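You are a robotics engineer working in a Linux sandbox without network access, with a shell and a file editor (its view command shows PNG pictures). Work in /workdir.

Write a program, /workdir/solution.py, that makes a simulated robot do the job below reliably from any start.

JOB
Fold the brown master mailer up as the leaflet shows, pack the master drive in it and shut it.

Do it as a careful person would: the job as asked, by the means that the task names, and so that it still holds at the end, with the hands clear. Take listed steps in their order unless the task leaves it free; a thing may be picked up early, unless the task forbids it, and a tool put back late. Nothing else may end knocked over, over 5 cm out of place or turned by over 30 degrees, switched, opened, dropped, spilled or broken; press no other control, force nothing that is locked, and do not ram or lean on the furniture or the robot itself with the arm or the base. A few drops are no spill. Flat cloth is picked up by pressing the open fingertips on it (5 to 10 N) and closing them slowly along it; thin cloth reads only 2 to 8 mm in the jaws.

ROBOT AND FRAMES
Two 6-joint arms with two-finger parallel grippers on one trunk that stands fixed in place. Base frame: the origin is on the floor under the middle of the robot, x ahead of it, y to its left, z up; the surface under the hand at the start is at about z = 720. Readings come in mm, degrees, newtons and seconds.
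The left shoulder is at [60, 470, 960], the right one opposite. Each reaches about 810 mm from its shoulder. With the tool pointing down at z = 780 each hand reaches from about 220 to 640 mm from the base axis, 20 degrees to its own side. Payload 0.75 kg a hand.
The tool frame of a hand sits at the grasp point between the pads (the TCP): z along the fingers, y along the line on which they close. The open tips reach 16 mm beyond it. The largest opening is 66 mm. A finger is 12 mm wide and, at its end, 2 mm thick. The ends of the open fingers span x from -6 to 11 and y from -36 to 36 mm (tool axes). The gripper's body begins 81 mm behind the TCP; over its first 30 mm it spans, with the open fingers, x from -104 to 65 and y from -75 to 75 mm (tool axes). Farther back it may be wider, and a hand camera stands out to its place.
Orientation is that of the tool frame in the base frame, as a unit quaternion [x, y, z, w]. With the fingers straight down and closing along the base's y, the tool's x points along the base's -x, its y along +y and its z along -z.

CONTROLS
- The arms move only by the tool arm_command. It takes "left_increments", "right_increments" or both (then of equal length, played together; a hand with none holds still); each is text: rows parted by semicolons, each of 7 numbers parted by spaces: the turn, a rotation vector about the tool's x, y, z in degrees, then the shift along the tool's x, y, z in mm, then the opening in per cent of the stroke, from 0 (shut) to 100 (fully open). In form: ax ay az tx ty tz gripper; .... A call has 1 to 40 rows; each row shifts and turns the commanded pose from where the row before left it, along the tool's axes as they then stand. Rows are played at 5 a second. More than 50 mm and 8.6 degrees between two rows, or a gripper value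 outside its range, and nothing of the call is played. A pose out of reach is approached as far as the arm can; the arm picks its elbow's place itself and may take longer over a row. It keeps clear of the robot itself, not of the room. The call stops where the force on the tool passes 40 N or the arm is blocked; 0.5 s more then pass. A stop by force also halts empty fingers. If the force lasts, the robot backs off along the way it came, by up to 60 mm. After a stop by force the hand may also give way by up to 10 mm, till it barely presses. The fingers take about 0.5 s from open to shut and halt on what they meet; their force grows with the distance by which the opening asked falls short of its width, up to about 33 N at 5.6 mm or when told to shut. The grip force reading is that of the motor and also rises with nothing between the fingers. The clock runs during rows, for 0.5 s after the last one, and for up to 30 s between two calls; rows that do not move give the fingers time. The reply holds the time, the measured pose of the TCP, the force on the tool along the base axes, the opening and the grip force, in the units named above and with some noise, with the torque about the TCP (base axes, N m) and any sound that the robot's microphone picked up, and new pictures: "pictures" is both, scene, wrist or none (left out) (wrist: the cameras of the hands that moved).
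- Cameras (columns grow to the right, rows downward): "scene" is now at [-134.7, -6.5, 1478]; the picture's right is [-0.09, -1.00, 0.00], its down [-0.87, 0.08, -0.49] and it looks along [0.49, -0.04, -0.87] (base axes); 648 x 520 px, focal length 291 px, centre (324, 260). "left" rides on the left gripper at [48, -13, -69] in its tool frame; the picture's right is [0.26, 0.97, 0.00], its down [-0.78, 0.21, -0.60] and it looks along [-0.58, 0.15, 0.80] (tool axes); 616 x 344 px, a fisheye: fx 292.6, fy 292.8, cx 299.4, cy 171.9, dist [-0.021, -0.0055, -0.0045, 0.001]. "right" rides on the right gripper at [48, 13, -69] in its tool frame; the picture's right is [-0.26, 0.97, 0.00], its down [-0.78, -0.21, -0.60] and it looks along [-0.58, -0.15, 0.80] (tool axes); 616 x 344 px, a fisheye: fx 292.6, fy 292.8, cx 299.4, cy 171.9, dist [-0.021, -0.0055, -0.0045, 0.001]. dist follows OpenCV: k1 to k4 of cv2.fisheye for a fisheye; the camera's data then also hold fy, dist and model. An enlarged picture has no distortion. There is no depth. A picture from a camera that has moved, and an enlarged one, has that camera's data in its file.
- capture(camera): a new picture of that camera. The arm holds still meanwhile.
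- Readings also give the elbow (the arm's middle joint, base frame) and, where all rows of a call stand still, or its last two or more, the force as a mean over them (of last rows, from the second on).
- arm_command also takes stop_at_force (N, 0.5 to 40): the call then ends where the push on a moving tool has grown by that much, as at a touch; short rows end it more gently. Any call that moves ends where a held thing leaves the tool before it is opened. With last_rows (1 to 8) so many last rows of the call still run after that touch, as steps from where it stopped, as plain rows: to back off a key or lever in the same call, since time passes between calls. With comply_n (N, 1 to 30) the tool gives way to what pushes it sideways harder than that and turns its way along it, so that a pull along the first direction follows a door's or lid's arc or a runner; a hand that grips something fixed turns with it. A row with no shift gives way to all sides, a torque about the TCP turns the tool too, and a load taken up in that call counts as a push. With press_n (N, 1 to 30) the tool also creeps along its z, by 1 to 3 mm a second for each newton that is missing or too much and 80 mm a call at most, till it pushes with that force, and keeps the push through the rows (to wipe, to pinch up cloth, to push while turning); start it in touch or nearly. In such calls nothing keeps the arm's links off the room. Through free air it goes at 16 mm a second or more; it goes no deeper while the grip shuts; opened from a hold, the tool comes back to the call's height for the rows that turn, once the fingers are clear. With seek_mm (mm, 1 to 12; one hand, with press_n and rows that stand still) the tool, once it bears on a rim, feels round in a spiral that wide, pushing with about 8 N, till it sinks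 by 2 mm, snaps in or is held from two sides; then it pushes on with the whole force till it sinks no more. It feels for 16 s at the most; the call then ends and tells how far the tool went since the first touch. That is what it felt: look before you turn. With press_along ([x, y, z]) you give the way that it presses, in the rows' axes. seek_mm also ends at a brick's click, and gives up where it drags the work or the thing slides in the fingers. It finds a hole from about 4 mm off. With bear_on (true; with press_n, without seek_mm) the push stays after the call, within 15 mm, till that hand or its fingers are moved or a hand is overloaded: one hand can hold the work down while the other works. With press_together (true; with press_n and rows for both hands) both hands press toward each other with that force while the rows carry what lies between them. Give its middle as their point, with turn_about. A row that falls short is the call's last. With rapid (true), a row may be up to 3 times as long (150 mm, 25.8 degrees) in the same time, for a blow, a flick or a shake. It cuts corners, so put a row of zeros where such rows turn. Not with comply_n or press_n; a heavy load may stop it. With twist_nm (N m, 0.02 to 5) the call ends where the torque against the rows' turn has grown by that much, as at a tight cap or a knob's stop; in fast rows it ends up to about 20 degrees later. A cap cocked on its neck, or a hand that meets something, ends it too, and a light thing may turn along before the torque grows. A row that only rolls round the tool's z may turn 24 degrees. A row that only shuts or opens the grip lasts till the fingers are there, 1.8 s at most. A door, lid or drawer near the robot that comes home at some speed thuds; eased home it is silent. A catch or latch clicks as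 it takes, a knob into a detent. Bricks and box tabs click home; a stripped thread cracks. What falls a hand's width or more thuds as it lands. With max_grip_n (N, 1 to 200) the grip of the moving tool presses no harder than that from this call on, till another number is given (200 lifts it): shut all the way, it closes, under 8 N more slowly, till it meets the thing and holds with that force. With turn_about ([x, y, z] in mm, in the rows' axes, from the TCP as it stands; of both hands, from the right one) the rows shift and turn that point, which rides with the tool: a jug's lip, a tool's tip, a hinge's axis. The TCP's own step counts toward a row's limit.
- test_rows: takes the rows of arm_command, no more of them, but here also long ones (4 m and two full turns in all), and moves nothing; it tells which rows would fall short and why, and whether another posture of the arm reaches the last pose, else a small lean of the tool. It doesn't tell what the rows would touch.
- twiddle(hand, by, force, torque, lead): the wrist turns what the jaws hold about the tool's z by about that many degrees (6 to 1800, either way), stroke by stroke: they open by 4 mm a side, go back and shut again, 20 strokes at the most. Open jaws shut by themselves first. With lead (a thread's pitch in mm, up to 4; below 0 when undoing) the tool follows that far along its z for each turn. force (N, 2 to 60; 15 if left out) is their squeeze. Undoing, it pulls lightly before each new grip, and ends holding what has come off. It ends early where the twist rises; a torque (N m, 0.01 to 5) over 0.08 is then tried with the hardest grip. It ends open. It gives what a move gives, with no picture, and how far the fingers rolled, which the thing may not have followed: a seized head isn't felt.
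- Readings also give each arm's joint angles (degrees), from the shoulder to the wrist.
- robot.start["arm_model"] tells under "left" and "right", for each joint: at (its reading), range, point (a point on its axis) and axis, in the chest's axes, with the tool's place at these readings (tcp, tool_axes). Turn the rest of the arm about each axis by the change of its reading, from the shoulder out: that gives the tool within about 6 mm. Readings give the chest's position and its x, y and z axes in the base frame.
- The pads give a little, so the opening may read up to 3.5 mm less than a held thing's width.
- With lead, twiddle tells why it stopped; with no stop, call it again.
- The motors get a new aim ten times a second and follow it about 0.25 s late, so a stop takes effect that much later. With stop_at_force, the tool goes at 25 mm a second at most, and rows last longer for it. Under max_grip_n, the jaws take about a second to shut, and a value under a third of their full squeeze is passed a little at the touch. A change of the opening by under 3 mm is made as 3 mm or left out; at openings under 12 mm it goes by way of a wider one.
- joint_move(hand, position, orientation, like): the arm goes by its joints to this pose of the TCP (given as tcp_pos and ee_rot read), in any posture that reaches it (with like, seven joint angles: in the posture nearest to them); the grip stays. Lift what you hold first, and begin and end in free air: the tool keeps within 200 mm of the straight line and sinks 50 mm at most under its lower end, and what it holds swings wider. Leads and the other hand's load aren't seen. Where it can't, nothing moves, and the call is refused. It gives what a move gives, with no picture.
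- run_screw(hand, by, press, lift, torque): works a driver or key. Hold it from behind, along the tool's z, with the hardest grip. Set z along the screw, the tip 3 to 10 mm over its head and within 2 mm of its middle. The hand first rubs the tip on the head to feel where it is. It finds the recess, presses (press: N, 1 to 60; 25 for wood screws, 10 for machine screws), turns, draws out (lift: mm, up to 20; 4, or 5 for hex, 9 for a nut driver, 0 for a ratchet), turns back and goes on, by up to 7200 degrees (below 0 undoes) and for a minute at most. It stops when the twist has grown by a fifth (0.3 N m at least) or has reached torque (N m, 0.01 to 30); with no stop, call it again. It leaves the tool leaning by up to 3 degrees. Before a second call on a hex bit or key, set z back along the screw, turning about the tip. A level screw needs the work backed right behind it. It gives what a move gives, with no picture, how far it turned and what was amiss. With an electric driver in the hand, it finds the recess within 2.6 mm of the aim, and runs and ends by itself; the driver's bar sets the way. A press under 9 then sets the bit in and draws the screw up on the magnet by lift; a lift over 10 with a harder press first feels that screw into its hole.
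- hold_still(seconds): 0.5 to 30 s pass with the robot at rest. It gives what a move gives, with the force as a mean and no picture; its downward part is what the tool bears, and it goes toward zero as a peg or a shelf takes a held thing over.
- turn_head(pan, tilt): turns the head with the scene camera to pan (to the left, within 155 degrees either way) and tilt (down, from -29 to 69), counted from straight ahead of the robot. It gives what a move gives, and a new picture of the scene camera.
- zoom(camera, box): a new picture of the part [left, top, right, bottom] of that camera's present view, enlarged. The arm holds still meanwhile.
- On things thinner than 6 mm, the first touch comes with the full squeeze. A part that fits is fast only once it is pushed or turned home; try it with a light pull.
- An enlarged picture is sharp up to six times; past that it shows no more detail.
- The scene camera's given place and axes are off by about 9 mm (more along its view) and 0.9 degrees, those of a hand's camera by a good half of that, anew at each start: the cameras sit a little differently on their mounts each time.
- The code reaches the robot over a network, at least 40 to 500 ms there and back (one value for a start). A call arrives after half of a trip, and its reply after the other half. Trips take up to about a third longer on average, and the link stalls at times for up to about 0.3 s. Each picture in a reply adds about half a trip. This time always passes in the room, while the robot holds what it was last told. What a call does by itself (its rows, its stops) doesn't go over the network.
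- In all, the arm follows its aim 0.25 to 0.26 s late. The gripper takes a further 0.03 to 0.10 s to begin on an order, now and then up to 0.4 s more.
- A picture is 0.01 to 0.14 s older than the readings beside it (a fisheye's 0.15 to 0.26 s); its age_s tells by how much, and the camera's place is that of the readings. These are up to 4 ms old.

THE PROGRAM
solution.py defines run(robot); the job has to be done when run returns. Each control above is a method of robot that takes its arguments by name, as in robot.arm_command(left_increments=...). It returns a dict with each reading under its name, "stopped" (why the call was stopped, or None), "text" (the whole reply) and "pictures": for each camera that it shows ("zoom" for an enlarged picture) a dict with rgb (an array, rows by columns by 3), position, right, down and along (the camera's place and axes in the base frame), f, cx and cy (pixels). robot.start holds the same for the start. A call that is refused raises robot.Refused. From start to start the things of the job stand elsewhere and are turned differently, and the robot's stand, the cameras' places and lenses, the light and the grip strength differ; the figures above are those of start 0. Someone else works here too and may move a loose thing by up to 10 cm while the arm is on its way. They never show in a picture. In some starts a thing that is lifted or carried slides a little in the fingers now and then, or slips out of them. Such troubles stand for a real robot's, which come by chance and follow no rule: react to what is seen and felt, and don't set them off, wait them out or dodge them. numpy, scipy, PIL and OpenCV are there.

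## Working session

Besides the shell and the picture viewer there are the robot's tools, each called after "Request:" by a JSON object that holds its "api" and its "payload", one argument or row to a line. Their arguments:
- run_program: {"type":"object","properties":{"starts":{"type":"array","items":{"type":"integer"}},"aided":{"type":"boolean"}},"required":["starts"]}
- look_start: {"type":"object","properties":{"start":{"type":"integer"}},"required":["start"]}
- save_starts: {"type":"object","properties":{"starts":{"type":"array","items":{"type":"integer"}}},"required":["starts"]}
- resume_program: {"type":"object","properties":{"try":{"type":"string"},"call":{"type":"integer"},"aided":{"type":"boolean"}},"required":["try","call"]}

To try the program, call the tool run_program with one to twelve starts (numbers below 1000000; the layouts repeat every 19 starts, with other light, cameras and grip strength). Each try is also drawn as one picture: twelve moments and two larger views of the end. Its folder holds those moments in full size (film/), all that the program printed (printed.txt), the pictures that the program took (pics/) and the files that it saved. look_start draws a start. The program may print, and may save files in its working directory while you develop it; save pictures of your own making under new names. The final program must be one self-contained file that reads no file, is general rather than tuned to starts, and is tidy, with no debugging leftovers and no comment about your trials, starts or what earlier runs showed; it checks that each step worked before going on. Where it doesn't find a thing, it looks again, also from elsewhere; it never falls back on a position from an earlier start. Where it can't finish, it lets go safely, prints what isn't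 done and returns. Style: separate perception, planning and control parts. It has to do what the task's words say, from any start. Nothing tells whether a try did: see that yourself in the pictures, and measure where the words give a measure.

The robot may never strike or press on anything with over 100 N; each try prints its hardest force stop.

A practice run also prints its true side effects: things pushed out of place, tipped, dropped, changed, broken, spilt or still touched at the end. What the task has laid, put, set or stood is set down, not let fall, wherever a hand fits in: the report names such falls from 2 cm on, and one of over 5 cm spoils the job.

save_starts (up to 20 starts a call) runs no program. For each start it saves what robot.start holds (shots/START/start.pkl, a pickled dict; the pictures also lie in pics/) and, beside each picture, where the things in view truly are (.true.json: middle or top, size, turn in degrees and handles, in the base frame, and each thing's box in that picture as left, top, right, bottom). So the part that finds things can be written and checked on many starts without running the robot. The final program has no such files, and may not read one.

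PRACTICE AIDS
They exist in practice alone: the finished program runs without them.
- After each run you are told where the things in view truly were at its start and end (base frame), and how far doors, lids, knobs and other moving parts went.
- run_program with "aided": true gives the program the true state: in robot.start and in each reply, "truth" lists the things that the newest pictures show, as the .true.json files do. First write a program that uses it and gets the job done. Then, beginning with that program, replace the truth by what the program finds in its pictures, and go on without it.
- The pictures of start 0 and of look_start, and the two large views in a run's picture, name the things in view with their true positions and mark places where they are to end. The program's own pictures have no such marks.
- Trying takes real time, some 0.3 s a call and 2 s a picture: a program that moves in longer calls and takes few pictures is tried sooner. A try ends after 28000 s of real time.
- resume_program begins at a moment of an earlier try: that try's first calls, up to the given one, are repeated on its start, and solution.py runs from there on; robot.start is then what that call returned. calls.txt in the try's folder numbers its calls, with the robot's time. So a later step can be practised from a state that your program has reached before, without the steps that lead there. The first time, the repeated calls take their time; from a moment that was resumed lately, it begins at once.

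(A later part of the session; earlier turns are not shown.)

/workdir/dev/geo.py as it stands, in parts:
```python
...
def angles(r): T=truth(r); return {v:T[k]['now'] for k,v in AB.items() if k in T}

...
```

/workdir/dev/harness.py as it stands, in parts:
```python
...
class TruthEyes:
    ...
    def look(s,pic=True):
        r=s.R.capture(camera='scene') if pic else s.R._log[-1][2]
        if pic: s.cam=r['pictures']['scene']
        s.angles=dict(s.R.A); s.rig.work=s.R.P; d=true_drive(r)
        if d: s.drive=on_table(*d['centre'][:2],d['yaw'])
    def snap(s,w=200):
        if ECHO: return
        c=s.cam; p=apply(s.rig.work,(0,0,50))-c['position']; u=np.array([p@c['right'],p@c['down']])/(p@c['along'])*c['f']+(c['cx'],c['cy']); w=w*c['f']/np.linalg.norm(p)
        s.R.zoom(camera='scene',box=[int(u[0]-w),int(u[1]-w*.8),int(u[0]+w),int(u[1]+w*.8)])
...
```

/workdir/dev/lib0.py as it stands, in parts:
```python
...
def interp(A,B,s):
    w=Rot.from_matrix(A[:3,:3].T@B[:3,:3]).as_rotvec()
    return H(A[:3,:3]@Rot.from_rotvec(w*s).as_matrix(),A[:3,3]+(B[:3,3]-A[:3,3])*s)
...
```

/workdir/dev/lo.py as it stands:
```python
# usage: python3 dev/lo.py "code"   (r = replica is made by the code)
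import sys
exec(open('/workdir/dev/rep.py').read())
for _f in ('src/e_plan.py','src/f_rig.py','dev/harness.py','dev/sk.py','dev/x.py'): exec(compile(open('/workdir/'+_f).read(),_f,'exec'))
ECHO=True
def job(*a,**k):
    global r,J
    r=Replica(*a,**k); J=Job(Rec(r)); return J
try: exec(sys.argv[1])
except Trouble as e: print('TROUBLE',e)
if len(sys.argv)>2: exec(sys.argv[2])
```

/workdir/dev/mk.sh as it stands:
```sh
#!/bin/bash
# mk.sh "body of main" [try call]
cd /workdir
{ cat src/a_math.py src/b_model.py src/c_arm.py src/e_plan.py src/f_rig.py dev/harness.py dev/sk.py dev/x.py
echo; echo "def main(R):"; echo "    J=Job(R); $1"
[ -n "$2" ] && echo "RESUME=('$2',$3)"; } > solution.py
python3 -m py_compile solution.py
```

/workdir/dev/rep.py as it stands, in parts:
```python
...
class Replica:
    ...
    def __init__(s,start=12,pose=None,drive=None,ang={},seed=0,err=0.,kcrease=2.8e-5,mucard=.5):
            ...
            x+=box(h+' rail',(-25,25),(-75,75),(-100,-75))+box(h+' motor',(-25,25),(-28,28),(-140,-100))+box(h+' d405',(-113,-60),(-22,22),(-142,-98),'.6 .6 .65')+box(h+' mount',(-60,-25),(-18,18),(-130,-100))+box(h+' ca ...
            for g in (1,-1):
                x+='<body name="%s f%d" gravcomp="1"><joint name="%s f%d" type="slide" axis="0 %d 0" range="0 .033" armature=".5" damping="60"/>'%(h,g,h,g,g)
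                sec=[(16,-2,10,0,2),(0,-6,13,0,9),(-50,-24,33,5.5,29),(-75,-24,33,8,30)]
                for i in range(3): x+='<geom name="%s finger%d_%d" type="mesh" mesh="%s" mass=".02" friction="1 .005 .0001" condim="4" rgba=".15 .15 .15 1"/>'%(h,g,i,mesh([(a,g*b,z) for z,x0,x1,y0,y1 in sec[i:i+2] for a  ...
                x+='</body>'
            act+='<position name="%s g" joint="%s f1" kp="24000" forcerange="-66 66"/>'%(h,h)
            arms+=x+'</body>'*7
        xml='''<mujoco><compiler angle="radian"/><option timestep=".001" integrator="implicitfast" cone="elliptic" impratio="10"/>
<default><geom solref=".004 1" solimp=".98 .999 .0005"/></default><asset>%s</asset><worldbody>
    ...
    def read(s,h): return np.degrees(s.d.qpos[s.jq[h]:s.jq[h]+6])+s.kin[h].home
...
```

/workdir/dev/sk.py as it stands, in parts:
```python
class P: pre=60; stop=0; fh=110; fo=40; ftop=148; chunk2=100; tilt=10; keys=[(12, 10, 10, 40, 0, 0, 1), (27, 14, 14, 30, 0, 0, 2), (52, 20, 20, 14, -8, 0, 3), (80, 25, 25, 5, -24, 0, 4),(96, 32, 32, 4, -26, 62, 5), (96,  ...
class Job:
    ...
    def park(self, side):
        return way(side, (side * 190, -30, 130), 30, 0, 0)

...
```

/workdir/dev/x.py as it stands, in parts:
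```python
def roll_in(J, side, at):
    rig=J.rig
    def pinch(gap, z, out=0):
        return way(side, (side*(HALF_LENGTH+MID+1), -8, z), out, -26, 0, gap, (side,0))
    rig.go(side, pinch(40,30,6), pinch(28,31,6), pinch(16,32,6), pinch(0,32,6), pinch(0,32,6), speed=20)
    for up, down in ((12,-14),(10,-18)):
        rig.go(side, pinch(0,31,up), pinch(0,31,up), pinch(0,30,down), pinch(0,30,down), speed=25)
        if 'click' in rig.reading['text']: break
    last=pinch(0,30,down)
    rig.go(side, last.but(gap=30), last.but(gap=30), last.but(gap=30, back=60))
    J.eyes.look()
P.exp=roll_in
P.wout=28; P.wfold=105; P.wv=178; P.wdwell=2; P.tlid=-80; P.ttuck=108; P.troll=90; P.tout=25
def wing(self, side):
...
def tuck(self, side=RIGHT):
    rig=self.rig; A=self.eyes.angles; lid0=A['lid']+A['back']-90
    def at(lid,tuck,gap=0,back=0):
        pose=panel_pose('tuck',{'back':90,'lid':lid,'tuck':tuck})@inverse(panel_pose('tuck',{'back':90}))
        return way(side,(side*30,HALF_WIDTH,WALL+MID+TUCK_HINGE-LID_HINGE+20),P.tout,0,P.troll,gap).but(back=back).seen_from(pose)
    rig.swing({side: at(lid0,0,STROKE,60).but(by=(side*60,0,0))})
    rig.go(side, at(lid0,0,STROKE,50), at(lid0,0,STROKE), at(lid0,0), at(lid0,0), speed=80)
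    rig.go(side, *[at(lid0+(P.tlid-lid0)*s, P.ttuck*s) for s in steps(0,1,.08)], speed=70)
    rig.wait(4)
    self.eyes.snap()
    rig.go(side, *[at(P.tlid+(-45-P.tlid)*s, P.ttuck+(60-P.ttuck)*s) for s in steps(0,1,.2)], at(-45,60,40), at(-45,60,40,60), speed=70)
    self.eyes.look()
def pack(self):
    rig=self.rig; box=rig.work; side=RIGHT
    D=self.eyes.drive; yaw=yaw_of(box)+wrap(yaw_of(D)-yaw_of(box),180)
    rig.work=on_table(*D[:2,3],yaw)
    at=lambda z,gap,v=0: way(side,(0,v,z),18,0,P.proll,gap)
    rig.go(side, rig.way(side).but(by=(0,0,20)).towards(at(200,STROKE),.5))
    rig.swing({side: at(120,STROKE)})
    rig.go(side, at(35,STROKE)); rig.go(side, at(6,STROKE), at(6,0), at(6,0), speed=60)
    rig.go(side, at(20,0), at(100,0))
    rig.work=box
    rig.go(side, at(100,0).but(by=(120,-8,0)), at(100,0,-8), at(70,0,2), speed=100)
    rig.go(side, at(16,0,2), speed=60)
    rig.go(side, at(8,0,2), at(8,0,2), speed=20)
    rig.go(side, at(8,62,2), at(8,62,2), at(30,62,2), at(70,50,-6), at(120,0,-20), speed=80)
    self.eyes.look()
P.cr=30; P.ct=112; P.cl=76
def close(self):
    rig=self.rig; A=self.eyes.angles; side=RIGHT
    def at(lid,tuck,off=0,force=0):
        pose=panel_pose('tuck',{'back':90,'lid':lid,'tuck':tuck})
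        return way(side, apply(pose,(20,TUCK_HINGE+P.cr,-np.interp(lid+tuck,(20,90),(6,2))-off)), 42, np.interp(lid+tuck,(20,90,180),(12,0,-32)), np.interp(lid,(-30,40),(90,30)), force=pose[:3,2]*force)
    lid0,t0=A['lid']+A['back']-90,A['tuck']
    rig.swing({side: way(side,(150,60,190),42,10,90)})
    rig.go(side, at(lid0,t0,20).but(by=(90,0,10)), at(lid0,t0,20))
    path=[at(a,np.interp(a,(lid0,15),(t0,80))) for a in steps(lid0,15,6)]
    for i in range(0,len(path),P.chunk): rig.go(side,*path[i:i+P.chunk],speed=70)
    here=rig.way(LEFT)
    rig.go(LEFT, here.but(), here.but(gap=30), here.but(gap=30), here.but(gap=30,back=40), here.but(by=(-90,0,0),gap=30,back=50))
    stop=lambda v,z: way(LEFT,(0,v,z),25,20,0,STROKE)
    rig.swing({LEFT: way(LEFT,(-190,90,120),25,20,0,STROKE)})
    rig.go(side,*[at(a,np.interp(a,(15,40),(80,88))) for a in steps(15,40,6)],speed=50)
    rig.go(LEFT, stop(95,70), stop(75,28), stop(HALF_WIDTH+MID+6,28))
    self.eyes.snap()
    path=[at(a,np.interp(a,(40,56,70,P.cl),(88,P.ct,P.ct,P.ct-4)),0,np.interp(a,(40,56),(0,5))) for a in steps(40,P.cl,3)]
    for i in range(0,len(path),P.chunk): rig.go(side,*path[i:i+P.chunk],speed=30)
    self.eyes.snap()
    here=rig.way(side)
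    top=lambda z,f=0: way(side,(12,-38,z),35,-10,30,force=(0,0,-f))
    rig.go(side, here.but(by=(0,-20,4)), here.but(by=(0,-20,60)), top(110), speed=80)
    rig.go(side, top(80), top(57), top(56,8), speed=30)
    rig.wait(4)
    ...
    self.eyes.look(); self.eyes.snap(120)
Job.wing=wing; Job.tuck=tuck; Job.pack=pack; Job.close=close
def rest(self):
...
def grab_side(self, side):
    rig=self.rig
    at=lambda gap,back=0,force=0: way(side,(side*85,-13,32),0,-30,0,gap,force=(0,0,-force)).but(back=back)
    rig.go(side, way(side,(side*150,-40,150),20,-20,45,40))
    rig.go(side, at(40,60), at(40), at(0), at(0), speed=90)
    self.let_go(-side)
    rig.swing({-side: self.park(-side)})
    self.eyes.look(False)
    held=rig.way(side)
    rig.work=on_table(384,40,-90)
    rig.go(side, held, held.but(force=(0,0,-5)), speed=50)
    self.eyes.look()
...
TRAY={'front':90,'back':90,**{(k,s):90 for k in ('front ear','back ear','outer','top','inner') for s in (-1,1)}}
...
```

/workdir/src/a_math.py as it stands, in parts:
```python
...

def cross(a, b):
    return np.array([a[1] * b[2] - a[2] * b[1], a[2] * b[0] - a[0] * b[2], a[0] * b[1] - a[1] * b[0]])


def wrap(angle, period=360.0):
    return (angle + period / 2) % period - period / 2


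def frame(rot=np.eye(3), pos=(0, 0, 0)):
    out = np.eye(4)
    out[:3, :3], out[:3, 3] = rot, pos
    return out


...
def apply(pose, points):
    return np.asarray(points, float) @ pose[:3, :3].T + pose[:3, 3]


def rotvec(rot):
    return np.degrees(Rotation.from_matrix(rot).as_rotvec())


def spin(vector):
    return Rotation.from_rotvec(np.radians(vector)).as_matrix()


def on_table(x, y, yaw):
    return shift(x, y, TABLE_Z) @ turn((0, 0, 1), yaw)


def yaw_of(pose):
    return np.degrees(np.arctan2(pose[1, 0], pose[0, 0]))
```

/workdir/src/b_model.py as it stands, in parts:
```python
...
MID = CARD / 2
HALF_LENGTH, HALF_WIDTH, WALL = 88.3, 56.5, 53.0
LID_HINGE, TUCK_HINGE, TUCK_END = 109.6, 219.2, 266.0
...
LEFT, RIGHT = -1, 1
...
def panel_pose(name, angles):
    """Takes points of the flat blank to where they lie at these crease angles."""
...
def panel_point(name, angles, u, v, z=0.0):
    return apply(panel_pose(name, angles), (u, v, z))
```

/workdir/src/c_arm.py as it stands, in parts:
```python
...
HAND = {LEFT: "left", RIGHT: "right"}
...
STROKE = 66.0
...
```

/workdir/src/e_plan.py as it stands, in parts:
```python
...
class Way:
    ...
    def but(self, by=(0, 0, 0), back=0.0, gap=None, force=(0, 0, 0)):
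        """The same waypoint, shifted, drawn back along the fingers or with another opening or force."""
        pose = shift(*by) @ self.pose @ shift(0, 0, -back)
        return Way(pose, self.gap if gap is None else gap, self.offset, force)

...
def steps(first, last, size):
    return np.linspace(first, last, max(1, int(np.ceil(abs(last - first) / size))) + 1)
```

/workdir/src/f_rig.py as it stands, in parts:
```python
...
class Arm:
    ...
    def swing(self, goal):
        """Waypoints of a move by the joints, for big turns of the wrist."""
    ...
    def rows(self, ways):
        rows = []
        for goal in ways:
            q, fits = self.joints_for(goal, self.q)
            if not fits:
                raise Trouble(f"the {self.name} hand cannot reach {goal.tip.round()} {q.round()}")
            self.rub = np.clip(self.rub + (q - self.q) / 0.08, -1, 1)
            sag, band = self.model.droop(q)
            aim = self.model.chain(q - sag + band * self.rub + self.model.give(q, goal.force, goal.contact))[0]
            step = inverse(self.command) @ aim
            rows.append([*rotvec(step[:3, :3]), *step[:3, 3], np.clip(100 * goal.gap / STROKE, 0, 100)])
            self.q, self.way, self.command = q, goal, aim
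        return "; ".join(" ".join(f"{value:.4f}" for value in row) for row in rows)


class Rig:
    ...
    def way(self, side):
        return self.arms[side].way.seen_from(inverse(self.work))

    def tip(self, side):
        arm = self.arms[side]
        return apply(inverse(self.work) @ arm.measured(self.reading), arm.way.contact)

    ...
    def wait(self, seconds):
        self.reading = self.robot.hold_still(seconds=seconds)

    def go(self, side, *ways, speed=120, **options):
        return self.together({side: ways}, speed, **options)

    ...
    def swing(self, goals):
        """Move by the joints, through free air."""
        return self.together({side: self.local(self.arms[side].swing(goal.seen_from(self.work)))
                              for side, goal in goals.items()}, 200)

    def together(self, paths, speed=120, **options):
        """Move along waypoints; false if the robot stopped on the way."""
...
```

View /workdir/pics/t.png

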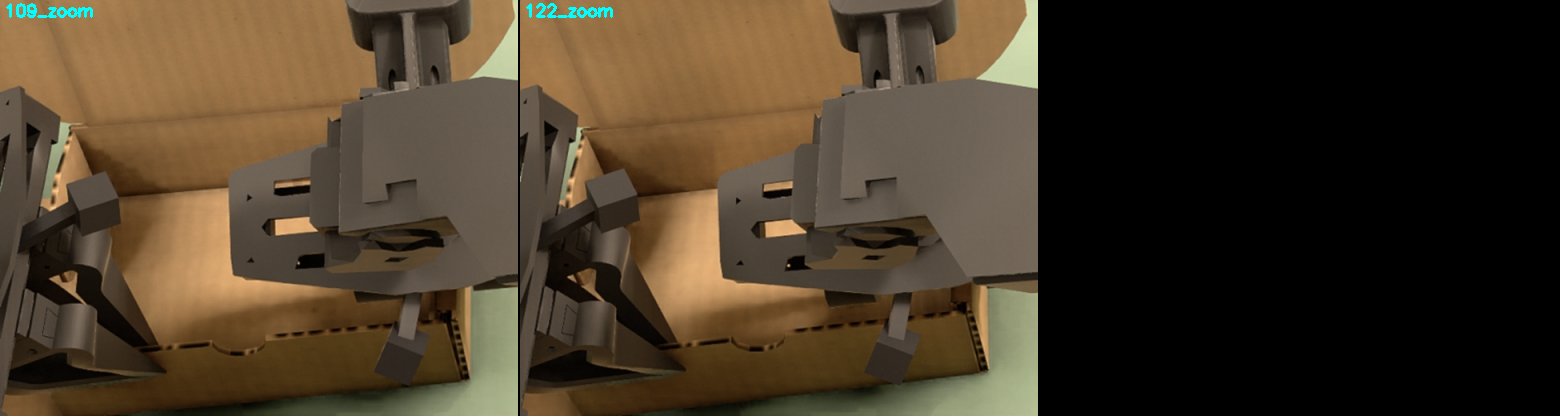

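```bash
cd /workdir; python3 - <<'E'
s=open('src/f_rig.py').read()
s=s.replace('''            rows.append([*rotvec(step[:3, :3]), *step[:3, 3], np.clip(100 * goal.gap / STROKE, 0, 100)])
            self.q, self.way, self.command = q, goal, aim
''','''            twist, move = at_most(rotvec(step[:3, :3]), 8.5), at_most(step[:3, 3], 49.5)
            rows.append([*twist, *move, np.clip(100 * goal.gap / STROKE, 0, 100)])
            self.q, self.way, self.command = q, goal, self.command @ frame(spin(twist), move)
''')
open('src/f_rig.py','w').write(s)
s=open('src/a_math.py').read()
s=s.replace('''def cross(a, b):''','''def at_most(v, length):
    return v * length / max(length, np.linalg.norm(v))


def cross(a, b):''')
open('src/a_math.py','w').write(s)
E
time python3 dev/lo.py "job(12,pose=(390,104,-92),ang=TRAY,err=1); J.eyes.look(); J.grab(RIGHT); J.finish()" "print(len(r.film)); print(r.truth()[1]); r.sheet([min(k,len(r.film)-1) for k in [8,11,23,32,41,43,46,49,51,52,54,56]],4)" | tail -n +35
```

```text
35 102 capt 
36 104 pack |r 134 126 212 e 1 1 0 F 0 0 0 o53 L.f-/l inner:16
37 105 pack |r 216 130 120 e 1 1 -0 F 0 0 0 o66 
38 107 pack |r 216 130 35 e 1 1 -0 F 0 0 0 o66 
39 109 pack |r 215 131 7 e 1 1 1 F -1 1 -3 o54 R.f+/drive:34 R.f-/drive:32
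40 111 pack lw=101 |r 216 130 98 e 2 0 -2 F 0 0 1 o54 L.f-/front:1
41 115 pack (385 45 -90) lid=-35 |r -1 -2 80 e -5 0 10 F -3 3 -6 o54 L.d405/R.d405:7 L.f-/drive:3
42 116 pack (392 52 -89) lid=-33 |r -1 0 74 e -12 9 58 F -3 1 -7 o54 force L.f-/front:12 L.f-/l inner:24 L.d405/R.d405:33 L.f-/drive:19 R.f+/drive:24
43 117 join (392 52 -88) rw=103 
44 121 pack (398 60 -87) F=87 |r -3 4 68 e -21 20 60 F -5 2 -7 o54 force L.f-/front:14 L.d405/R.d405:35 L.f-/drive:17 R.f+/drive:34 R.f-/drive:15
45 123 join (397 59 -87) 
46 126 pack (385 49 -89) tuck=57 |r 7 -24 120 e 0 0 0 F 0 0 0 o-1 L.f-/front:14 L.d405/R.d405:33 L.rail/R.f+:10
47 126 capt 
48 129 close (385 48 -89) |r 151 62 190 e 1 1 0 F 0 0 0 o-1 
TROUBLE the right hand cannot reach [524.   9. 902.] [ 34.  64.  23.  40.  80. -55.]
49
{'name': 'master drive', 'centre': [np.float64(391.83488746658014), np.float64(53.68749793088606), np.float64(733.7486236320241)], 'yaw': np.float64(-86.61077156528304), 'tilt': 0}
real	0m25.223s
user	0m25.277s
sys	0m0.074s
```

```bash
cd /workdir; python3 - <<'E'
s=open('dev/x.py').read()
a=s.index('def pack(self'); b=s.index('Job.wing=')
s=s[:a]+'''def pack(self):
    rig=self.rig; box=rig.work; side=RIGHT
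    D=self.eyes.drive; yaw=90+wrap(yaw_of(D)-90,180)
    rig.go(side, rig.way(side).but(by=(90,-30,20)))
    rig.work=on_table(*D[:2,3],yaw)
    at=lambda z,gap,v=0,out=0: way(side,(0,v,z),out,0,-90,gap)
    rig.swing({side: at(100,STROKE)})
    rig.go(side, at(35,STROKE)); rig.go(side, at(6,STROKE), at(6,0), at(6,0), speed=60)
    rig.go(side, at(20,0), at(100,0))
    rig.work=box
    rig.swing({side: at(100,0,-8,12).but(by=(170,0,0))})
    rig.go(side, at(100,0,-8,12), at(75,0,2,12), speed=100)
    rig.go(side, at(26,0,2,12), speed=60)
    rig.go(side, at(8,0,2,12), at(8,0,2,12).but(force=(0,0,-4)), speed=20)
    rig.go(side, at(8,62,2,12), at(8,62,2,12), at(30,62,2,12), at(70,50,-2,16), at(110,0,-20,25), at(130,0,-20,35).but(by=(150,0,0)), speed=80)
    self.eyes.look()
P.cr=30; P.ct=112; P.cl=76
def close(self):
    rig=self.rig; side=RIGHT
    def behind(lid,u=58):
        return way(side, panel_point('lid',{'back':90,'lid':lid},u,LID_HINGE+62,-8), 50, 0, 90)
    lid0=self.eyes.angles['lid']+self.eyes.angles['back']-90
    rig.swing({side: behind(0,170)})
    rig.go(side, behind(lid0-15,130), behind(lid0-15), *[behind(a) for a in steps(lid0-8,24,8)], speed=90)
    rig.wait(2)
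    rig.go(side, behind(-8), behind(-8,130), speed=90)
    self.eyes.look(); A=self.eyes.angles
    def at(lid,tuck,off=0,force=0):
        pose=panel_pose('tuck',{'back':90,'lid':lid,'tuck':tuck})
        return way(side, apply(pose,(20,TUCK_HINGE+P.cr,-2-off)), 42, np.interp(lid+tuck,(60,180),(-5,-32)), np.interp(lid,(0,40),(60,30)), force=pose[:3,2]*force)
    lid0,t0=A['lid']+A['back']-90,A['tuck']
    rig.go(side, at(lid0,t0,25).but(by=(110,0,0)), at(lid0,t0,25))
    path=[at(a,np.interp(a,(lid0,18),(t0,76))) for a in steps(lid0,18,5)]
    for i in range(0,len(path),P.chunk): rig.go(side,*path[i:i+P.chunk],speed=50)
    here=rig.way(LEFT)
    rig.go(LEFT, here.but(), here.but(gap=30), here.but(gap=30), here.but(gap=30,back=40), here.but(by=(-90,0,0),gap=30,back=50))
    stop=lambda v,z: way(LEFT,(0,v,z),25,20,0,STROKE)
    rig.swing({LEFT: way(LEFT,(-190,90,120),25,20,0,STROKE)})
    rig.go(side,*[at(a,np.interp(a,(18,40),(76,88))) for a in steps(18,40,6)],speed=50)
    rig.go(LEFT, stop(95,70), stop(75,28), stop(HALF_WIDTH+MID+6,28))
    self.eyes.snap()
    path=[at(a,np.interp(a,(40,56,70,P.cl),(88,P.ct,P.ct,P.ct-4)),0,np.interp(a,(40,56),(0,5))) for a in steps(40,P.cl,3)]
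    for i in range(0,len(path),P.chunk3): rig.go(side,*path[i:i+P.chunk3],speed=30)
    self.eyes.snap()
    here=rig.way(side)
    top=lambda z,f=0: way(side,(12,-38,z),35,-10,30,force=(0,0,-f))
    rig.go(side, here.but(by=(0,-20,4)), here.but(by=(0,-20,60)), top(110), speed=80)
    rig.go(side, top(80), top(57), top(56,8), speed=30)
    rig.wait(4)
    rig.together({side:[top(60),top(120),self.park(side)], LEFT:[stop(80,28),stop(95,100),way(LEFT,(-190,90,120),25,20,0,STROKE)]})
    rig.wait(3)
    self.eyes.look(); self.eyes.snap(120)
P.chunk3=3
'''+s[b:]
open('dev/x.py','w').write(s)
E
time python3 dev/lo.py "job(12,pose=(390,104,-92),ang=TRAY,err=1); J.eyes.look(); J.grab(RIGHT); J.finish()" "print(len(r.film)); print(r.truth()[1]); r.sheet([min(k,len(r.film)-1) for k in [8,11,23,32,43,44,48,53,57,59,62,66]],4)" | tail -n +35
```

```text
35 102 capt 
36 104 pack |r 141 91 224 e 0 0 0 F 0 0 0 o40 L.f-/l inner:16
37 107 pack |r 215 130 100 e 0 0 -0 F 0 0 0 o66 
38 108 pack |r 215 130 35 e 1 0 -0 F 0 0 0 o66 
39 110 pack |r 215 130 7 e 1 0 1 F 0 1 -4 o54 R.f+/drive:33 R.f-/drive:33 L.f-/front:1
40 112 pack lw=101 |r 215 130 98 e 1 0 -2 F 0 0 1 o54 
41 120 pack (380 41 -90) rw=103 |r 171 -7 99 e 1 -1 -1 F 0 0 1 o54 
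42 123 pack (384 45 -89) lid=-32 |r 5 -1 73 e 1 0 -2 F 0 0 1 o54 L.f-/front:10 L.f-/l inner:25 L.rail/drive:20
43 124 pack tuck=57 |r 7 1 24 e 3 2 -2 F 0 0 1 o54 L.rail/R.f-:6
44 126 pack |r 3 3 18 e -1 4 10 F -2 2 -12 o54 
45 131 pack (384 44 -90) |r 153 -24 130 e 0 0 0 F 0 0 0 o-1 
46 131 capt 
47 139 close (383 44 -90) |r 169 67 116 e 0 0 -0 F 0 0 0 o-1 
48 143 close (379 42 -92 t2) F=88 B=91 lid=-2 tuck=45 |r 68 67 113 e 14 19 -2 F -4 -4 1 o-1 L.f-/l inner:32 R.f+/r wing:4 R.f+/lid:6 L.d405/tuck:2
49 145 hold 
50 147 close (382 43 -90 t1) lid=-22 |r 129 78 115 e 1 1 -0 F 0 0 0 o-1 L.f+/l outer:18 L.f-/front:2
51 147 capt 
52 150 close (380 42 -90) |r 18 111 195 e -1 -1 -0 F 0 0 0 o-1 
53 155 close (369 35 -92) lid=-4 tuck=56 |r 20 44 186 e 9 39 26 F 0 -9 -10 o-1 R.f+/tuck:10 L.d405/tuck:10 R.f-/tuck:3
54 158 close (369 45 -101) F=85 lid=9 tuck=61 |l -162 -55 75 e 0 0 -0 F 0 0 0 o30 
55 162 close rw=101 |l -201 58 122 e 3 -7 2 F 2 24 -7 o66 L.d405/leaflet:24
56 164 close (376 42 -100) lid=42 tuck=75 |r 19 -40 128 e -5 -9 5 F 0 2 -3 o-1 R.f-/tuck:6
57 165 close (377 42 -100) |l -201 52 121 e -188 -15 93 F 0 0 0 o66 force L.d405/leaflet:54
58 167 join 
59 168 close (392 38 -98) lid=53 tuck=68 lw=100 |r 20 -52 111 e -2 -1 2 F 0 2 -3 o-1 
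TROUBLE the right hand cannot reach [337.  23. 816.] [  60.   31.  106.  174.    3. -134.]
60
{'name': 'master drive', 'centre': [np.float64(391.87039597608083), np.float64(33.02675400097387), np.float64(733.5547705964688)], 'yaw': np.float64(85.13174466548148), 'tilt': 0}
real	0m39.436s
user	0m37.860s
sys	0m0.254s
```

```bash
cd /workdir; python3 - <<'E'
s=open('dev/x.py').read()
s=s.replace("(side*85,-13,32),0,-30,0","(side*85,-5,37),0,-37,0")
s=s.replace("    rig.go(side, rig.way(side).but(by=(90,-30,20)))\n","""    here=rig.way(LEFT)
    rig.together({side:[rig.way(side).but(by=(90,-30,20))], LEFT:[here.but(), here.but(gap=30), here.but(gap=30), here.but(gap=30,back=40), here.but(by=(-60,0,0),gap=30,back=60), self.park(LEFT)]})
    self.eyes.look(); box=rig.work
""")
a=s.index('def close(self'); b=s.index('    self.eyes.snap()\n    path=[at(a,np.interp(a,(40,56,70')
s=s[:a]+'''def close(self):
    rig=self.rig; side=RIGHT; A=self.eyes.angles
    def at(lid,tuck,off=0,force=0):
        pose=panel_pose('tuck',{'back':90,'lid':lid,'tuck':tuck})
        return way(side, apply(pose,(20,TUCK_HINGE+P.cr,-np.interp(lid+tuck,(20,90,180),(5,2,4))-off)), np.interp(lid,(-35,40),(45,12)), np.interp(lid+tuck,(20,180),(0,-32)), 0+np.interp(lid,(-20,40),(70,10)), force=pose[:3,2]*force)
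    lid0,t0=A['lid']+A['back']-90,A['tuck']
    stop=lambda v,z,u=20: way(LEFT,(u,v,z),30,15,-90)
    rig.swing({side: at(lid0,t0,15).but(by=(130,-40,10)), LEFT: stop(60,110,-170)})
    rig.go(side, at(lid0,t0,15).but(by=(70,0,10)), at(lid0,t0,15))
    path=[at(lid0,t0)]+[at(a,np.interp(a,(lid0,lid0+12,40),(t0+6,t0+16,88)),0,2) for a in steps(lid0,40,5)]
    for i in range(0,len(path),P.chunk3): rig.go(side,*path[i:i+P.chunk3],speed=50)
    rig.go(LEFT, stop(85,60,-120), stop(80,28), stop(HALF_WIDTH+MID+5,28))
'''+s[b:]
s=s.replace("[stop(80,28),stop(95,100),way(LEFT,(-190,90,120),25,20,0,STROKE)]","[stop(80,28),stop(85,100),stop(60,130,-170)]").replace("(12,-38,z),35,-10,30","(12,-38,z),15,-10,10")
open('dev/x.py','w').write(s)
E
time python3 dev/lo.py "job(12,pose=(390,104,-92),ang=TRAY,err=1); J.eyes.look(); J.grab(RIGHT); J.finish()" "print(len(r.film)); print(r.truth()[1]); r.sheet([min(k,len(r.film)-1) for k in [8,11,23,32,44,45,50,53,57,59,62,66]],4)" | tail -n +15
```

```text
15 45 grab_side (389 103 -90) |l -150 -40 150 e 0 0 0 F 0 0 0 o40 
16 48 grab_side (389 103 -91) |l -85 -4 37 e 0 1 -0 F -2 0 -1 o9 R.f+/front:12 R.f-/front:16 L.f+/l outer:18 L.f-/l inner:17
17 51 let_go |r 88 -65 114 e 0 0 0 F 0 0 0 o36 
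18 56 grab_side (388 102 -91) |r 190 -25 130 e 0 0 0 F 0 0 0 o-1 
19 58 grab_side (382 41 -90) |l -85 -4 36 e -1 0 -1 F 0 -2 -4 o9 
20 58 capt 
21 62 wing (381 40 -90) |r 154 51 176 e 0 0 -0 F 0 0 0 o66 L.f-/l inner:15
22 65 wing (382 41 -90) lid=6 |r 97 51 122 e -1 -1 -0 F 0 1 -1 o3 R.f+/r wing:10 R.f-/r wing:8
23 71 wing (382 41 -90 t1) B=88 rw=103 |r 70 32 123 e -1 0 1 F 0 0 -0 o3 R.f+/r wing:22 R.f-/r wing:17 L.f-/l inner:29
24 72 hold (381 41 -91 t1) lw=103 
25 79 wing (382 41 -90) rw=56 |r 122 52 123 e 0 0 -0 F 0 0 0 o66 
26 82 wing (388 47 -89) tuck=4 rw=180 |r 67 51 124 e 7 6 2 F -5 1 -4 o3 R.f-/lid:10 R.f-/tuck:2 R.f+/lid:12
27 84 hold lid=7 
28 87 wing (387 46 -89) rw=104 |r 138 45 140 e 0 0 0 F 0 0 0 o66 
29 87 capt 
30 88 tuck |r 115 41 238 e 0 0 0 F 0 0 0 o66 
31 91 tuck (386 44 -88) tuck=2 |r 29 48 184 e 0 1 0 F 0 0 2 o2 L.f-/l inner:16 R.f+/tuck:17 R.f-/tuck:18
32 95 tuck (387 45 -88) B=85 lid=-69 tuck=105 |r 28 156 100 e -2 2 8 F -1 1 -4 o3 
33 99 hold 
34 102 tuck (383 43 -90) lid=-38 tuck=59 |r 51 120 204 e 0 0 0 F 0 0 0 o40 R.f+/tuck:16
35 102 capt 
36 107 pack (383 42 -90) |l -190 -30 130 e 0 0 -0 F 0 0 0 o-1 |r 141 90 224 e 0 0 0 F 0 0 0 o40 L.f-/l inner:15
37 107 capt 
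38 109 pack |r 218 126 100 e 0 0 -0 F 0 0 0 o66 
39 111 pack lw=101 |r 218 126 35 e 1 0 -0 F 0 0 0 o66 
40 113 pack |r 218 126 7 e 1 0 1 F 0 1 -4 o54 R.f+/drive:33 R.f-/drive:33
41 114 pack |r 218 126 98 e 1 0 -2 F 0 0 1 o54 
42 122 pack rw=103 |r 171 -9 99 e 1 -1 -1 F 0 0 1 o54 
43 125 pack tuck=58 |r 1 2 73 e 1 0 -2 F 0 0 1 o54 
44 127 pack |r 2 2 23 e 2 0 -3 F 0 0 1 o54 
45 129 pack (383 43 -90) lid=-37 |r -2 4 18 e -2 2 10 F -2 2 -12 o54 R.f+/drive:16 R.f-/drive:17
46 134 pack B=86 |r 151 -20 130 e 0 0 0 F 0 0 0 o-1 
47 134 capt 
48 140 close (382 43 -90) lid=-35 |l -170 60 110 e 0 0 -0 F 0 0 0 o-1 |r 150 96 185 e 0 0 -0 F 0 0 0 o-1 
49 142 close |r 19 135 175 e -1 -2 -0 F 0 0 0 o-1 
50 144 close B=91 lid=-31 tuck=64 |r 19 104 175 e -1 -2 1 F -1 0 -2 o-1 R.f+/tuck:2
51 146 close lid=-15 |r 19 70 180 e -1 -1 1 F 0 0 -2 o-1 
52 148 close (381 43 -90) lid=-0 |r 20 39 178 e 0 1 2 F 0 0 -3 o-1 
53 149 close lid=15 tuck=66 |r 20 10 168 e 0 2 3 F 0 -1 -1 o-1 R.f-/tuck:3
54 151 close lid=31 |r 20 -18 149 e 0 0 2 F -1 1 -3 o-1 
55 153 close lid=47 |r 20 -39 125 e 0 0 1 F -1 2 -3 o-1 
56 156 close |l 19 67 28 e -1 2 -0 F 0 -1 0 o-1 L.f+/back:1
57 158 close (382 45 -90) lid=54 |r 19 -47 113 e -3 -4 3 F -1 3 -4 o-1 
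58 160 close (389 46 -88) lid=65 |r 18 -56 94 e -4 -3 4 F -1 6 -4 o-1 
59 161 close (392 47 -87) lid=74 |r 18 -61 77 e -3 -1 4 F 0 5 -3 o-1 
60 162 close (392 47 -86) lid=82 tuck=65 rw=101 |r 18 -63 60 e -3 0 4 F 0 5 -2 o-1 
61 163 close lid=84 |r 18 -63 57 e -3 1 6 F -1 5 -4 o-1 
62 166 close (387 48 -86) B=85 lid=43 tuck=84 lw=100 |r 12 -55 106 e -2 -11 -4 F -2 5 -0 o-1 L.rail/lid:5
63 169 close (388 49 -86) lid=62 tuck=107 |r 11 -55 55 e -4 -11 -1 F -1 7 -11 o-1 R.f-/front:10
64 173 hold B=87 
65 177 close (433 59 -81) B=89 lid=42 tuck=60 |l -152 34 130 e -1 1 0 F 0 0 0 o-1 |r 190 -112 130 e 0 0 0 F 0 0 0 o-1 
66 180 hold (433 58 -81) 
67 180 capt 
68
{'name': 'master drive', 'centre': [np.float64(415.1287100571016), np.float64(56.49856829920583), np.float64(733.512185446514)], 'yaw': np.float64(98.91438012054445), 'tilt': 0}
real	0m35.305s
user	0m34.320s
sys	0m0.198s
```

```bash
cd /workdir; python3 - <<'E'
s=open('dev/x.py').read()
s=s.replace("at=lambda z,gap,v=0,out=0:","at=lambda z,gap,v=0,out=12:")
s=s.replace("P.cr=30;","P.cr=33;").replace("P.ttuck=108","P.ttuck=120").replace("(60-P.ttuck)*s","(68-P.ttuck)*s").replace("at(-45,60,40), at(-45,60,40,60)","at(-45,68,40), at(-45,68,40,60)")
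s=s.replace("np.interp(a,(lid0,lid0+12,40),(t0+6,t0+16,88)),0,2) for a in steps(lid0,40,5)]","np.interp(a,(lid0,20,42),(t0+3,t0+6,95)),0,np.interp(a,(20,42),(1.5,4))) for a in steps(lid0,42,5)]")
s=s.replace("np.interp(a,(40,56,70,P.cl),(88,P.ct,P.ct,P.ct-4)),0,np.interp(a,(40,56),(0,5))) for a in steps(40,P.cl,3)]","np.interp(a,(42,56,70,P.cl),(95,P.ct,P.ct,P.ct-4)),0,np.interp(a,(42,56),(4,6))) for a in steps(42,P.cl,3)]")
s=s.replace("[stop(80,28),stop(85,100),stop(60,130,-170)]","[stop(80,28),stop(90,60,-60),stop(90,130,-170)]")
open('dev/x.py','w').write(s)
E
sed -i 's/impratio="10"/impratio="100"/' dev/rep.py
time python3 dev/lo.py "job(12,pose=(390,104,-92),ang=TRAY,err=1); J.eyes.look(); J.grab(RIGHT); J.finish()" "print(len(r.film)); print(r.truth()[1]); r.sheet([min(k,len(r.film)-1) for k in [8,11,23,32,44,45,50,53,57,59,62,66]],4)" | tail -n +43
```

```text
43 126 pack tuck=61 |r 1 2 73 e 1 0 -2 F 0 0 1 o54 
44 128 pack |r 2 2 24 e 2 0 -2 F 0 0 1 o54 
45 130 pack lid=-33 |r 0 3 10 e 0 1 2 F -5 3 -11 o54 
46 135 pack B=87 |r 150 -19 130 e 0 0 0 F 0 0 0 o-1 
47 135 capt 
48 141 close lid=-32 |l -170 60 110 e 0 0 -0 F 0 0 0 o-1 |r 150 86 193 e 0 0 -0 F 0 0 0 o-1 
49 143 close (383 40 -90) |r 19 124 183 e -1 -1 -0 F 0 0 0 o-1 
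50 145 close B=90 lid=-30 tuck=64 |r 18 97 180 e -2 -3 -0 F 0 0 -1 o-1 R.f+/tuck:2
51 147 close lid=-15 |r 18 64 185 e -2 -3 -1 F 0 0 -1 o-1 
52 149 close (383 39 -90) lid=-1 |r 19 34 182 e 1 0 -1 F 0 -1 -1 o-1 
53 151 close lid=13 |r 20 4 171 e 1 2 -0 F 0 -1 -1 o-1 R.f-/tuck:1
54 153 close lid=30 tuck=71 rw=101 |r 20 -26 147 e 1 0 -1 F -1 2 -3 o-1 
55 154 close (393 39 -91) lid=48 |r 20 -50 116 e 0 2 1 F 0 2 -3 o-1 
56 157 close (390 41 -89) tuck=73 |l 17 66 29 e -5 10 1 F 0 -3 -0 o-1 L.f+/back:8
57 159 close lid=53 tuck=81 |r 19 -53 104 e -1 -1 2 F -1 5 -4 o-1 
58 161 close (394 42 -87) lid=61 tuck=89 |r 19 -57 87 e -1 0 3 F -1 6 -4 o-1 
59 162 close (396 43 -86) lid=69 |r 19 -61 72 e 0 2 4 F -1 6 -3 o-1 
60 163 close (397 44 -86) lid=77 tuck=84 |r 19 -64 58 e 0 3 5 F -2 7 -4 o-1 R.f+/tuck:2
61 164 close (398 44 -86) lid=79 tuck=81 |r 19 -65 55 e 0 4 7 F -3 7 -6 o-1 
62 167 close (390 42 -85 t1) B=85 lid=43 lw=100 |r 11 -56 105 e 0 -11 -5 F -4 6 -0 o-1 L.rail/lid:8
63 170 close (391 45 -86) lid=59 tuck=109 |r 12 -53 56 e -1 -7 -0 F -6 5 -20 o-1 R.f-/front:18
64 174 hold (391 45 -85) B=88 lid=57 tuck=110 
65 178 close (409 65 -69) B=91 lid=42 tuck=64 |l -114 111 130 e -1 1 0 F 0 0 0 o-1 |r 183 -127 130 e 0 0 0 F 0 0 0 o-1 R.f+/tuck:2
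66 181 hold (409 65 -70) 
67 181 capt 
68
{'name': 'master drive', 'centre': [np.float64(402.4805777590858), np.float64(60.24844947860699), np.float64(733.5172648137049)], 'yaw': np.float64(109.97968024924056), 'tilt': 0}
real	0m50.510s
user	0m49.370s
sys	0m0.181s
```

```bash
cd /workdir; python3 - <<'E'
s=open('dev/x.py').read()
a=s.index("    stop=lambda v,z,u=20"); b=s.index("    here=rig.way(side)\n    top=")
s=s[:a]+'''    stop=lambda v,z,u=20: way(LEFT,(u,v,z),45,30,-90)
    rig.swing({side: at(lid0,t0,15).but(by=(130,-40,10)), LEFT: stop(60,110,-170)})
    rig.go(side, at(lid0,t0,15).but(by=(70,0,10)), at(lid0,t0,15))
    rig.go(side, at(lid0,t0), *[at(a,t0+3,0,1) for a in steps(lid0,22,5)], speed=60)
    rest=stop(HALF_WIDTH+MID+3,28)
    rig.go(LEFT, stop(85,60,-120), stop(80,28), rest)
    bias={LEFT:np.zeros(3),RIGHT:np.zeros(3)}
    for lid,tuck,force in P.stages:
        push=at(lid,tuck,0,force); goals={side:push, LEFT:rest.but(force=(0,-max(0,push.force[1]-1),0))}
        rig.together({s:[w.but(by=bias[s],force=w.force)] for s,w in goals.items()},speed=30)
        for s,w in goals.items(): bias[s]=at_most(bias[s]+(w.tip-rig.tip(s))*((1,1,1) if s==side else (0,1,0)),12)
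    self.eyes.snap()
'''+s[b:]
s=s.replace("rig.go(side, here.but(by=(0,-20,4)), here","rig.together({side:[here.but(by=(0,-20,4))],LEFT:[rest.but(by=(0,6,0))]},speed=30)\n    rig.go(side, here")
s+="P.stages=[(32,84,3),(42,98,4.5),(52,113,6),(54,114,6),(62,114,6),(70,111,6)]\n"
open('dev/x.py','w').write(s)
E
cat >> dev/x.py <<'E'
PACKED={**TRAY,'lid':-38,'tuck':64,('wing',1):103,('wing',-1):101}
E
time python3 dev/lo.py "job(12,pose=(384,40,-90),drive=(386,40,-90),ang=PACKED,err=1); r.d.qpos[-5]+=.0035; J.eyes.look(); J.rig.swing({s:J.park(s) for s in HAND}); J.close()" "print(len(r.film)); print(r.truth()[1]); r.sheet([min(k,len(r.film)-1) for k in [6,7,8,11,13,14,15,16,17,19]],4,eye=(-330,-200,250))" | tail -n +3
```

```text
3 3 capt 
4 6 <module> |l -190 -30 130 e 0 0 0 F 0 0 0 o-1 |r 190 -30 130 e 0 0 0 F 0 0 0 o-1 
5 12 close (383 40 -90) |l -170 60 110 e 0 0 -0 F 0 0 0 o-1 |r 150 89 190 e 0 0 -0 F 0 0 0 o-1 
6 14 close |r 19 127 180 e -1 -2 -0 F 0 0 0 o-1 
7 17 close (377 39 -93) lid=17 tuck=73 |r 20 -9 162 e 0 1 2 F 0 0 -1 o-1 R.f+/tuck:2 R.f-/tuck:2
TROUBLE the left hand cannot reach [464.  20. 748.] [ 32.  69.  46.  52.  72. 113.]
8
{'name': 'master drive', 'centre': [np.float64(379.47665930012494), np.float64(38.53390648118513), np.float64(733.5157829779907)], 'yaw': np.float64(-92.65305661267939), 'tilt': 0}
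real	0m4.714s
user	0m4.310s
sys	0m0.191s
```

```bash
cd /workdir; sed -i 's/stop=lambda v,z,u=20: way(LEFT,(u,v,z),45,30,-90)/stop=lambda v,z,u=0: way(LEFT,(u,v,z),52,30,-90)/; s/apply(pose,(20,TUCK_HINGE+P.cr/apply(pose,(0,TUCK_HINGE+P.cr/; s/on_table(384,40,-90)/on_table(376,40,-90)/' dev/x.py
time python3 dev/lo.py "job(12,pose=(376,40,-90),drive=(378,40,-90),ang=PACKED,err=1); r.d.qpos[-5]+=.0035; J.eyes.look(); J.rig.swing({s:J.park(s) for s in HAND}); J.close()" "print(len(r.film)); print(r.truth()[1]); r.sheet([min(k,len(r.film)-1) for k in [6,7,8,11,13,14,15,16,17,19]],4,eye=(-330,-200,250))" | tail -n +3
```

```text
3 3 capt 
4 6 <module> |l -190 -30 130 e 0 0 0 F 0 0 0 o-1 |r 190 -30 130 e 0 0 0 F 0 0 0 o-1 
5 13 close (375 40 -90) |l -170 60 110 e 0 0 -0 F 0 0 0 o-1 |r 130 89 190 e 0 0 -0 F 0 0 0 o-1 
6 15 close |r -1 127 180 e -1 -2 -0 F 0 0 0 o-1 
7 19 close (374 39 -91) lid=20 tuck=71 |r 0 -14 160 e 1 1 0 F 0 0 -2 o-1 R.f+/tuck:2 R.f-/tuck:2
8 22 close (369 38 -88) tuck=73 |l -2 72 28 e -3 4 -0 F 1 -1 -0 o-1 L.rail/lid:1
9 23 close (369 39 -88) lid=30 tuck=87 |l 2 67 28 e 1 -1 0 F 0 0 0 o-1 |r -2 -26 139 e 0 0 2 F -2 2 -5 o-1 R.f-/tuck:5
10 25 close (370 40 -88) lid=42 tuck=103 |l 4 65 29 e 2 -3 1 F 0 -2 -1 o-1 |r -3 -39 115 e -2 -3 3 F -1 5 -5 o-1 L.f+/back:2
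11 27 close (374 39 -86) B=88 lid=57 tuck=117 |l 5 65 31 e 1 0 3 F -1 -5 -4 o-1 |r -4 -42 92 e -2 -3 3 F -3 9 -6 o-1 L.f+/back:7 R.f+/tuck:1
12 27 close (378 40 -84) B=91 |l 5 62 31 e 0 3 3 F 0 -6 -2 o-1 |r -4 -46 87 e -1 -3 2 F -3 9 -5 o-1 
13 29 close (379 41 -83) lid=65 |l 5 61 31 e -2 7 3 F 1 -7 -3 o-1 |r -4 -50 73 e -1 -3 2 F -2 9 -4 o-1 
14 30 close (378 43 -82) lid=74 |l 6 61 31 e -4 9 3 F 3 -7 -3 o-1 |r -4 -52 58 e 0 -1 2 F -1 8 -2 o-1 
15 32 close (381 42 -82) F=85 tuck=97 |l 10 62 28 e 0 0 -0 F 0 0 0 o-1 |r -8 -74 61 e 0 -1 0 F 0 0 0 o-1 
16 34 close (380 42 -82) |r 9 -42 110 e 1 1 -0 F 0 0 0 o-1 
17 37 close (379 41 -82) lid=92 tuck=87 |r 8 -42 53 e 1 0 -3 F -2 -4 -12 o-1 R.f-/lid:12
18 41 hold (385 38 -82) 
19 44 close (382 38 -82) |l -160 108 130 e -1 0 0 F 0 0 0 o-1 |r 181 -62 130 e 0 0 0 F 0 0 0 o-1 
20 47 hold (380 37 -82) 
21 47 capt 
22
{'name': 'master drive', 'centre': [np.float64(375.96377600979764), np.float64(36.91349233902325), np.float64(733.5400039349345)], 'yaw': np.float64(-82.75732460139413), 'tilt': 0}
real	0m16.570s
user	0m16.308s
sys	0m0.117s
```

```bash
cd /workdir; dev/mk.sh "J.back_wall(); J.front_wall(); J.rest()" 031 74
```

```text
(no output)
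```

Request:
{"api": "resume_program", "payload": {
  "try": "031_start12",
  "call": 74,
  "aided": true
}}

```text
start 12: the program ran to its end; ended at 247 s after 1 calls; force stops 0; side effects: master box front is still touched; master box right side is still touched; master box right inner is still touched; picture: runs/033_start12/film.png
truly, at the start (base frame, mm): brown master mailer middle [315.0, 104.0, 721.0], turned -88.0 degrees; master drive middle [510.0, -174.0, 730.0], turned -57.0 degrees; brown master mailer inside top [319.0, 104.0, 723.0], turned -88.0 degrees; brown master mailer right inner wall middle [322.0, -70.0, 721.0], turned to 0.0 degrees (shut 90.0, open 0.0); brown master mailer right wall top middle [321.0, -41.0, 721.0], turned to 0.0 degrees (shut 90.0, open 0.0); brown master mailer right outer wall middle [320.0, -11.0, 721.0], turned to -0.0 degrees (shut 90.0, open 0.0); brown master mailer left back ear middle [392.0, 217.0, 721.0], turned to 0.0 degrees (shut 90.0, open 0.0); brown master mailer left outer wall middle [310.0, 219.0, 721.0], turned to -0.0 degrees (shut 90.0, open 0.0); brown master mailer back wall middle [398.0, 107.0, 721.0], turned to -0.0 degrees (shut 90.0, open 0.0); brown master mailer left wall top middle [309.0, 249.0, 721.0], turned to 0.0 degrees (shut 90.0, open 0.0); brown master mailer right back ear middle [401.0, -2.0, 721.0], turned to 0.0 degrees (shut 90.0, open 0.0); brown master mailer right front ear middle [238.0, -9.0, 721.0], turned to -0.0 degrees (shut 90.0, open 0.0); brown master mailer left lid wing middle [477.0, 207.0, 721.0], turned to 0.0 degrees (shut 90.0, open 0.0); brown master mailer left inner wall middle [308.0, 278.0, 721.0], turned to 0.0 degrees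 (shut 90.0, open 0.0); brown master mailer lid middle [479.0, 110.0, 721.0], turned to -0.0 degrees (shut 90.0, open 0.0); brown master mailer left front ear middle [229.0, 210.0, 721.0], turned to -0.0 degrees (shut 90.0, open 0.0)
truly, at the end (base frame, mm): brown master mailer middle [392.0, 105.0, 722.0], turned -97.0 degrees; master drive middle [510.0, -174.0, 730.0], turned -57.0 degrees; brown master mailer inside top [396.0, 104.0, 723.0], turned -97.0 degrees; brown master mailer right wall top middle [382.0, 20.0, 776.0], turned to 78.6 degrees (shut 90.0, open 0.0); brown master mailer right inner wall middle [383.0, 28.0, 751.0], turned to 90.3 degrees (shut 90.0, open 0.0); brown master mailer right outer wall middle [382.0, 17.0, 749.0], turned to 88.9 degrees (shut 90.0, open 0.0); brown master mailer right front ear middle [350.0, 24.0, 748.0], turned to 89.4 degrees (shut 90.0, open 0.0); brown master mailer right back ear middle [415.0, 16.0, 749.0], turned to 89.4 degrees (shut 90.0, open 0.0); brown master mailer left front ear middle [370.0, 196.0, 747.0], turned to 82.7 degrees (shut 90.0, open 0.0); brown master mailer front wall middle [335.0, 112.0, 748.0], turned to 88.3 degrees (shut 90.0, open 0.0); brown master mailer left outer wall middle [406.0, 219.0, 722.0], turned to 0.9 degrees (shut 90.0, open 0.0); brown master mailer left back ear middle [436.0, 188.0, 749.0], turned to 83.2 degrees (shut 90.0, open 0.0); brown master mailer right lid wing middle [444.0, 2.0, 831.0], turned to 1.0 degrees (shut 90.0, open 0.0); brown master mailer back wall middle [450.0, 98.0, 749.0], turned to 86.1 degrees (shut 90.0, open 0.0); brown master mailer left wall top middle [410.0, 249.0, 723.0], turned to 1.3 degrees (shut 90.0, open 0.0); brown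 master mailer lid middle [456.0, 97.0, 830.0], turned to -1.3 degrees (shut 90.0, open 0.0)
truly, parts that move: brown master mailer right inner wall turns from 90 (shut) to 0 (open) degrees: 0 at the start, 0 to 90.3 on the way, 90.3 at the end; brown master mailer right wall top turns from 90 (shut) to 0 (open) degrees: 0 at the start, 0 to 78.7 on the way, 78.6 at the end; brown master mailer right outer wall turns from 90 (shut) to 0 (open) degrees: -0 at the start, -0 to 88.9 on the way, 88.9 at the end; brown master mailer left back ear turns from 90 (shut) to 0 (open) degrees: 0 at the start, 0 to 83.2 on the way, 83.2 at the end; brown master mailer left outer wall turns from 90 (shut) to 0 (open) degrees: -0 at the start, -0 to 0.9 on the way, 0.9 at the end; brown master mailer back wall turns from 90 (shut) to 0 (open) degrees: -0 at the start, -0 to 86.5 on the way, 86.1 at the end; brown master mailer left wall top turns from 90 (shut) to 0 (open) degrees: 0 at the start, 0 to 1.3 on the way, 1.3 at the end; brown master mailer right back ear turns from 90 (shut) to 0 (open) degrees: 0 at the start, 0 to 89.4 on the way, 89.4 at the end
```

```bash
cd /workdir; tail -4 runs/033_start12/out.txt; cat runs/033_start12/printed.txt | head
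```

```text
73 234 side_wall (395 109 -96) lo=1 ro=14 rt=8 ri=7 |l -39 -59 32 e -1 1 -2 F 3 1 -8 o2 |r 181 -5 13 e 3 2 -3 F -2 -1 3 o0 
74 242 side_wall (394 107 -96) B=86 rfe=89 ro=87 rt=72 ri=77 |r 65 -9 28 e 8 0 -11 F 8 0 2 o47 
75 247 roll_in (392 105 -97) ro=89 rt=79 ri=90 |r 87 -5 31 e -2 0 -1 F 9 -2 -0 o14 
TROUBLE the right hand cannot reach [377.  18. 750.] [ 67.  68.  36. -29.  81.  75.]
```

```bash
cd /workdir; python3 - <<'E'
s=open('dev/x.py').read()
s=s.replace('''    rig=J.rig
    def pinch(gap, z, out=0):''','''    rig=J.rig
    if side==RIGHT:
        held={s:[rig.way(s).but(force=rig.way(s).force*(s==side)*.5)] for s in HAND}
        rig.work=on_table(376,40,-90)
        rig.together(held,speed=50)
        rig.go(-side, held[-side][0].but(force=(0,0,-5)))
    def pinch(gap, z, out=0):''')
open('dev/x.py','w').write(s)
E
dev/mk.sh "J.back_wall(); J.front_wall(); J.rest()" 031 74
```

```text
(no output)
```

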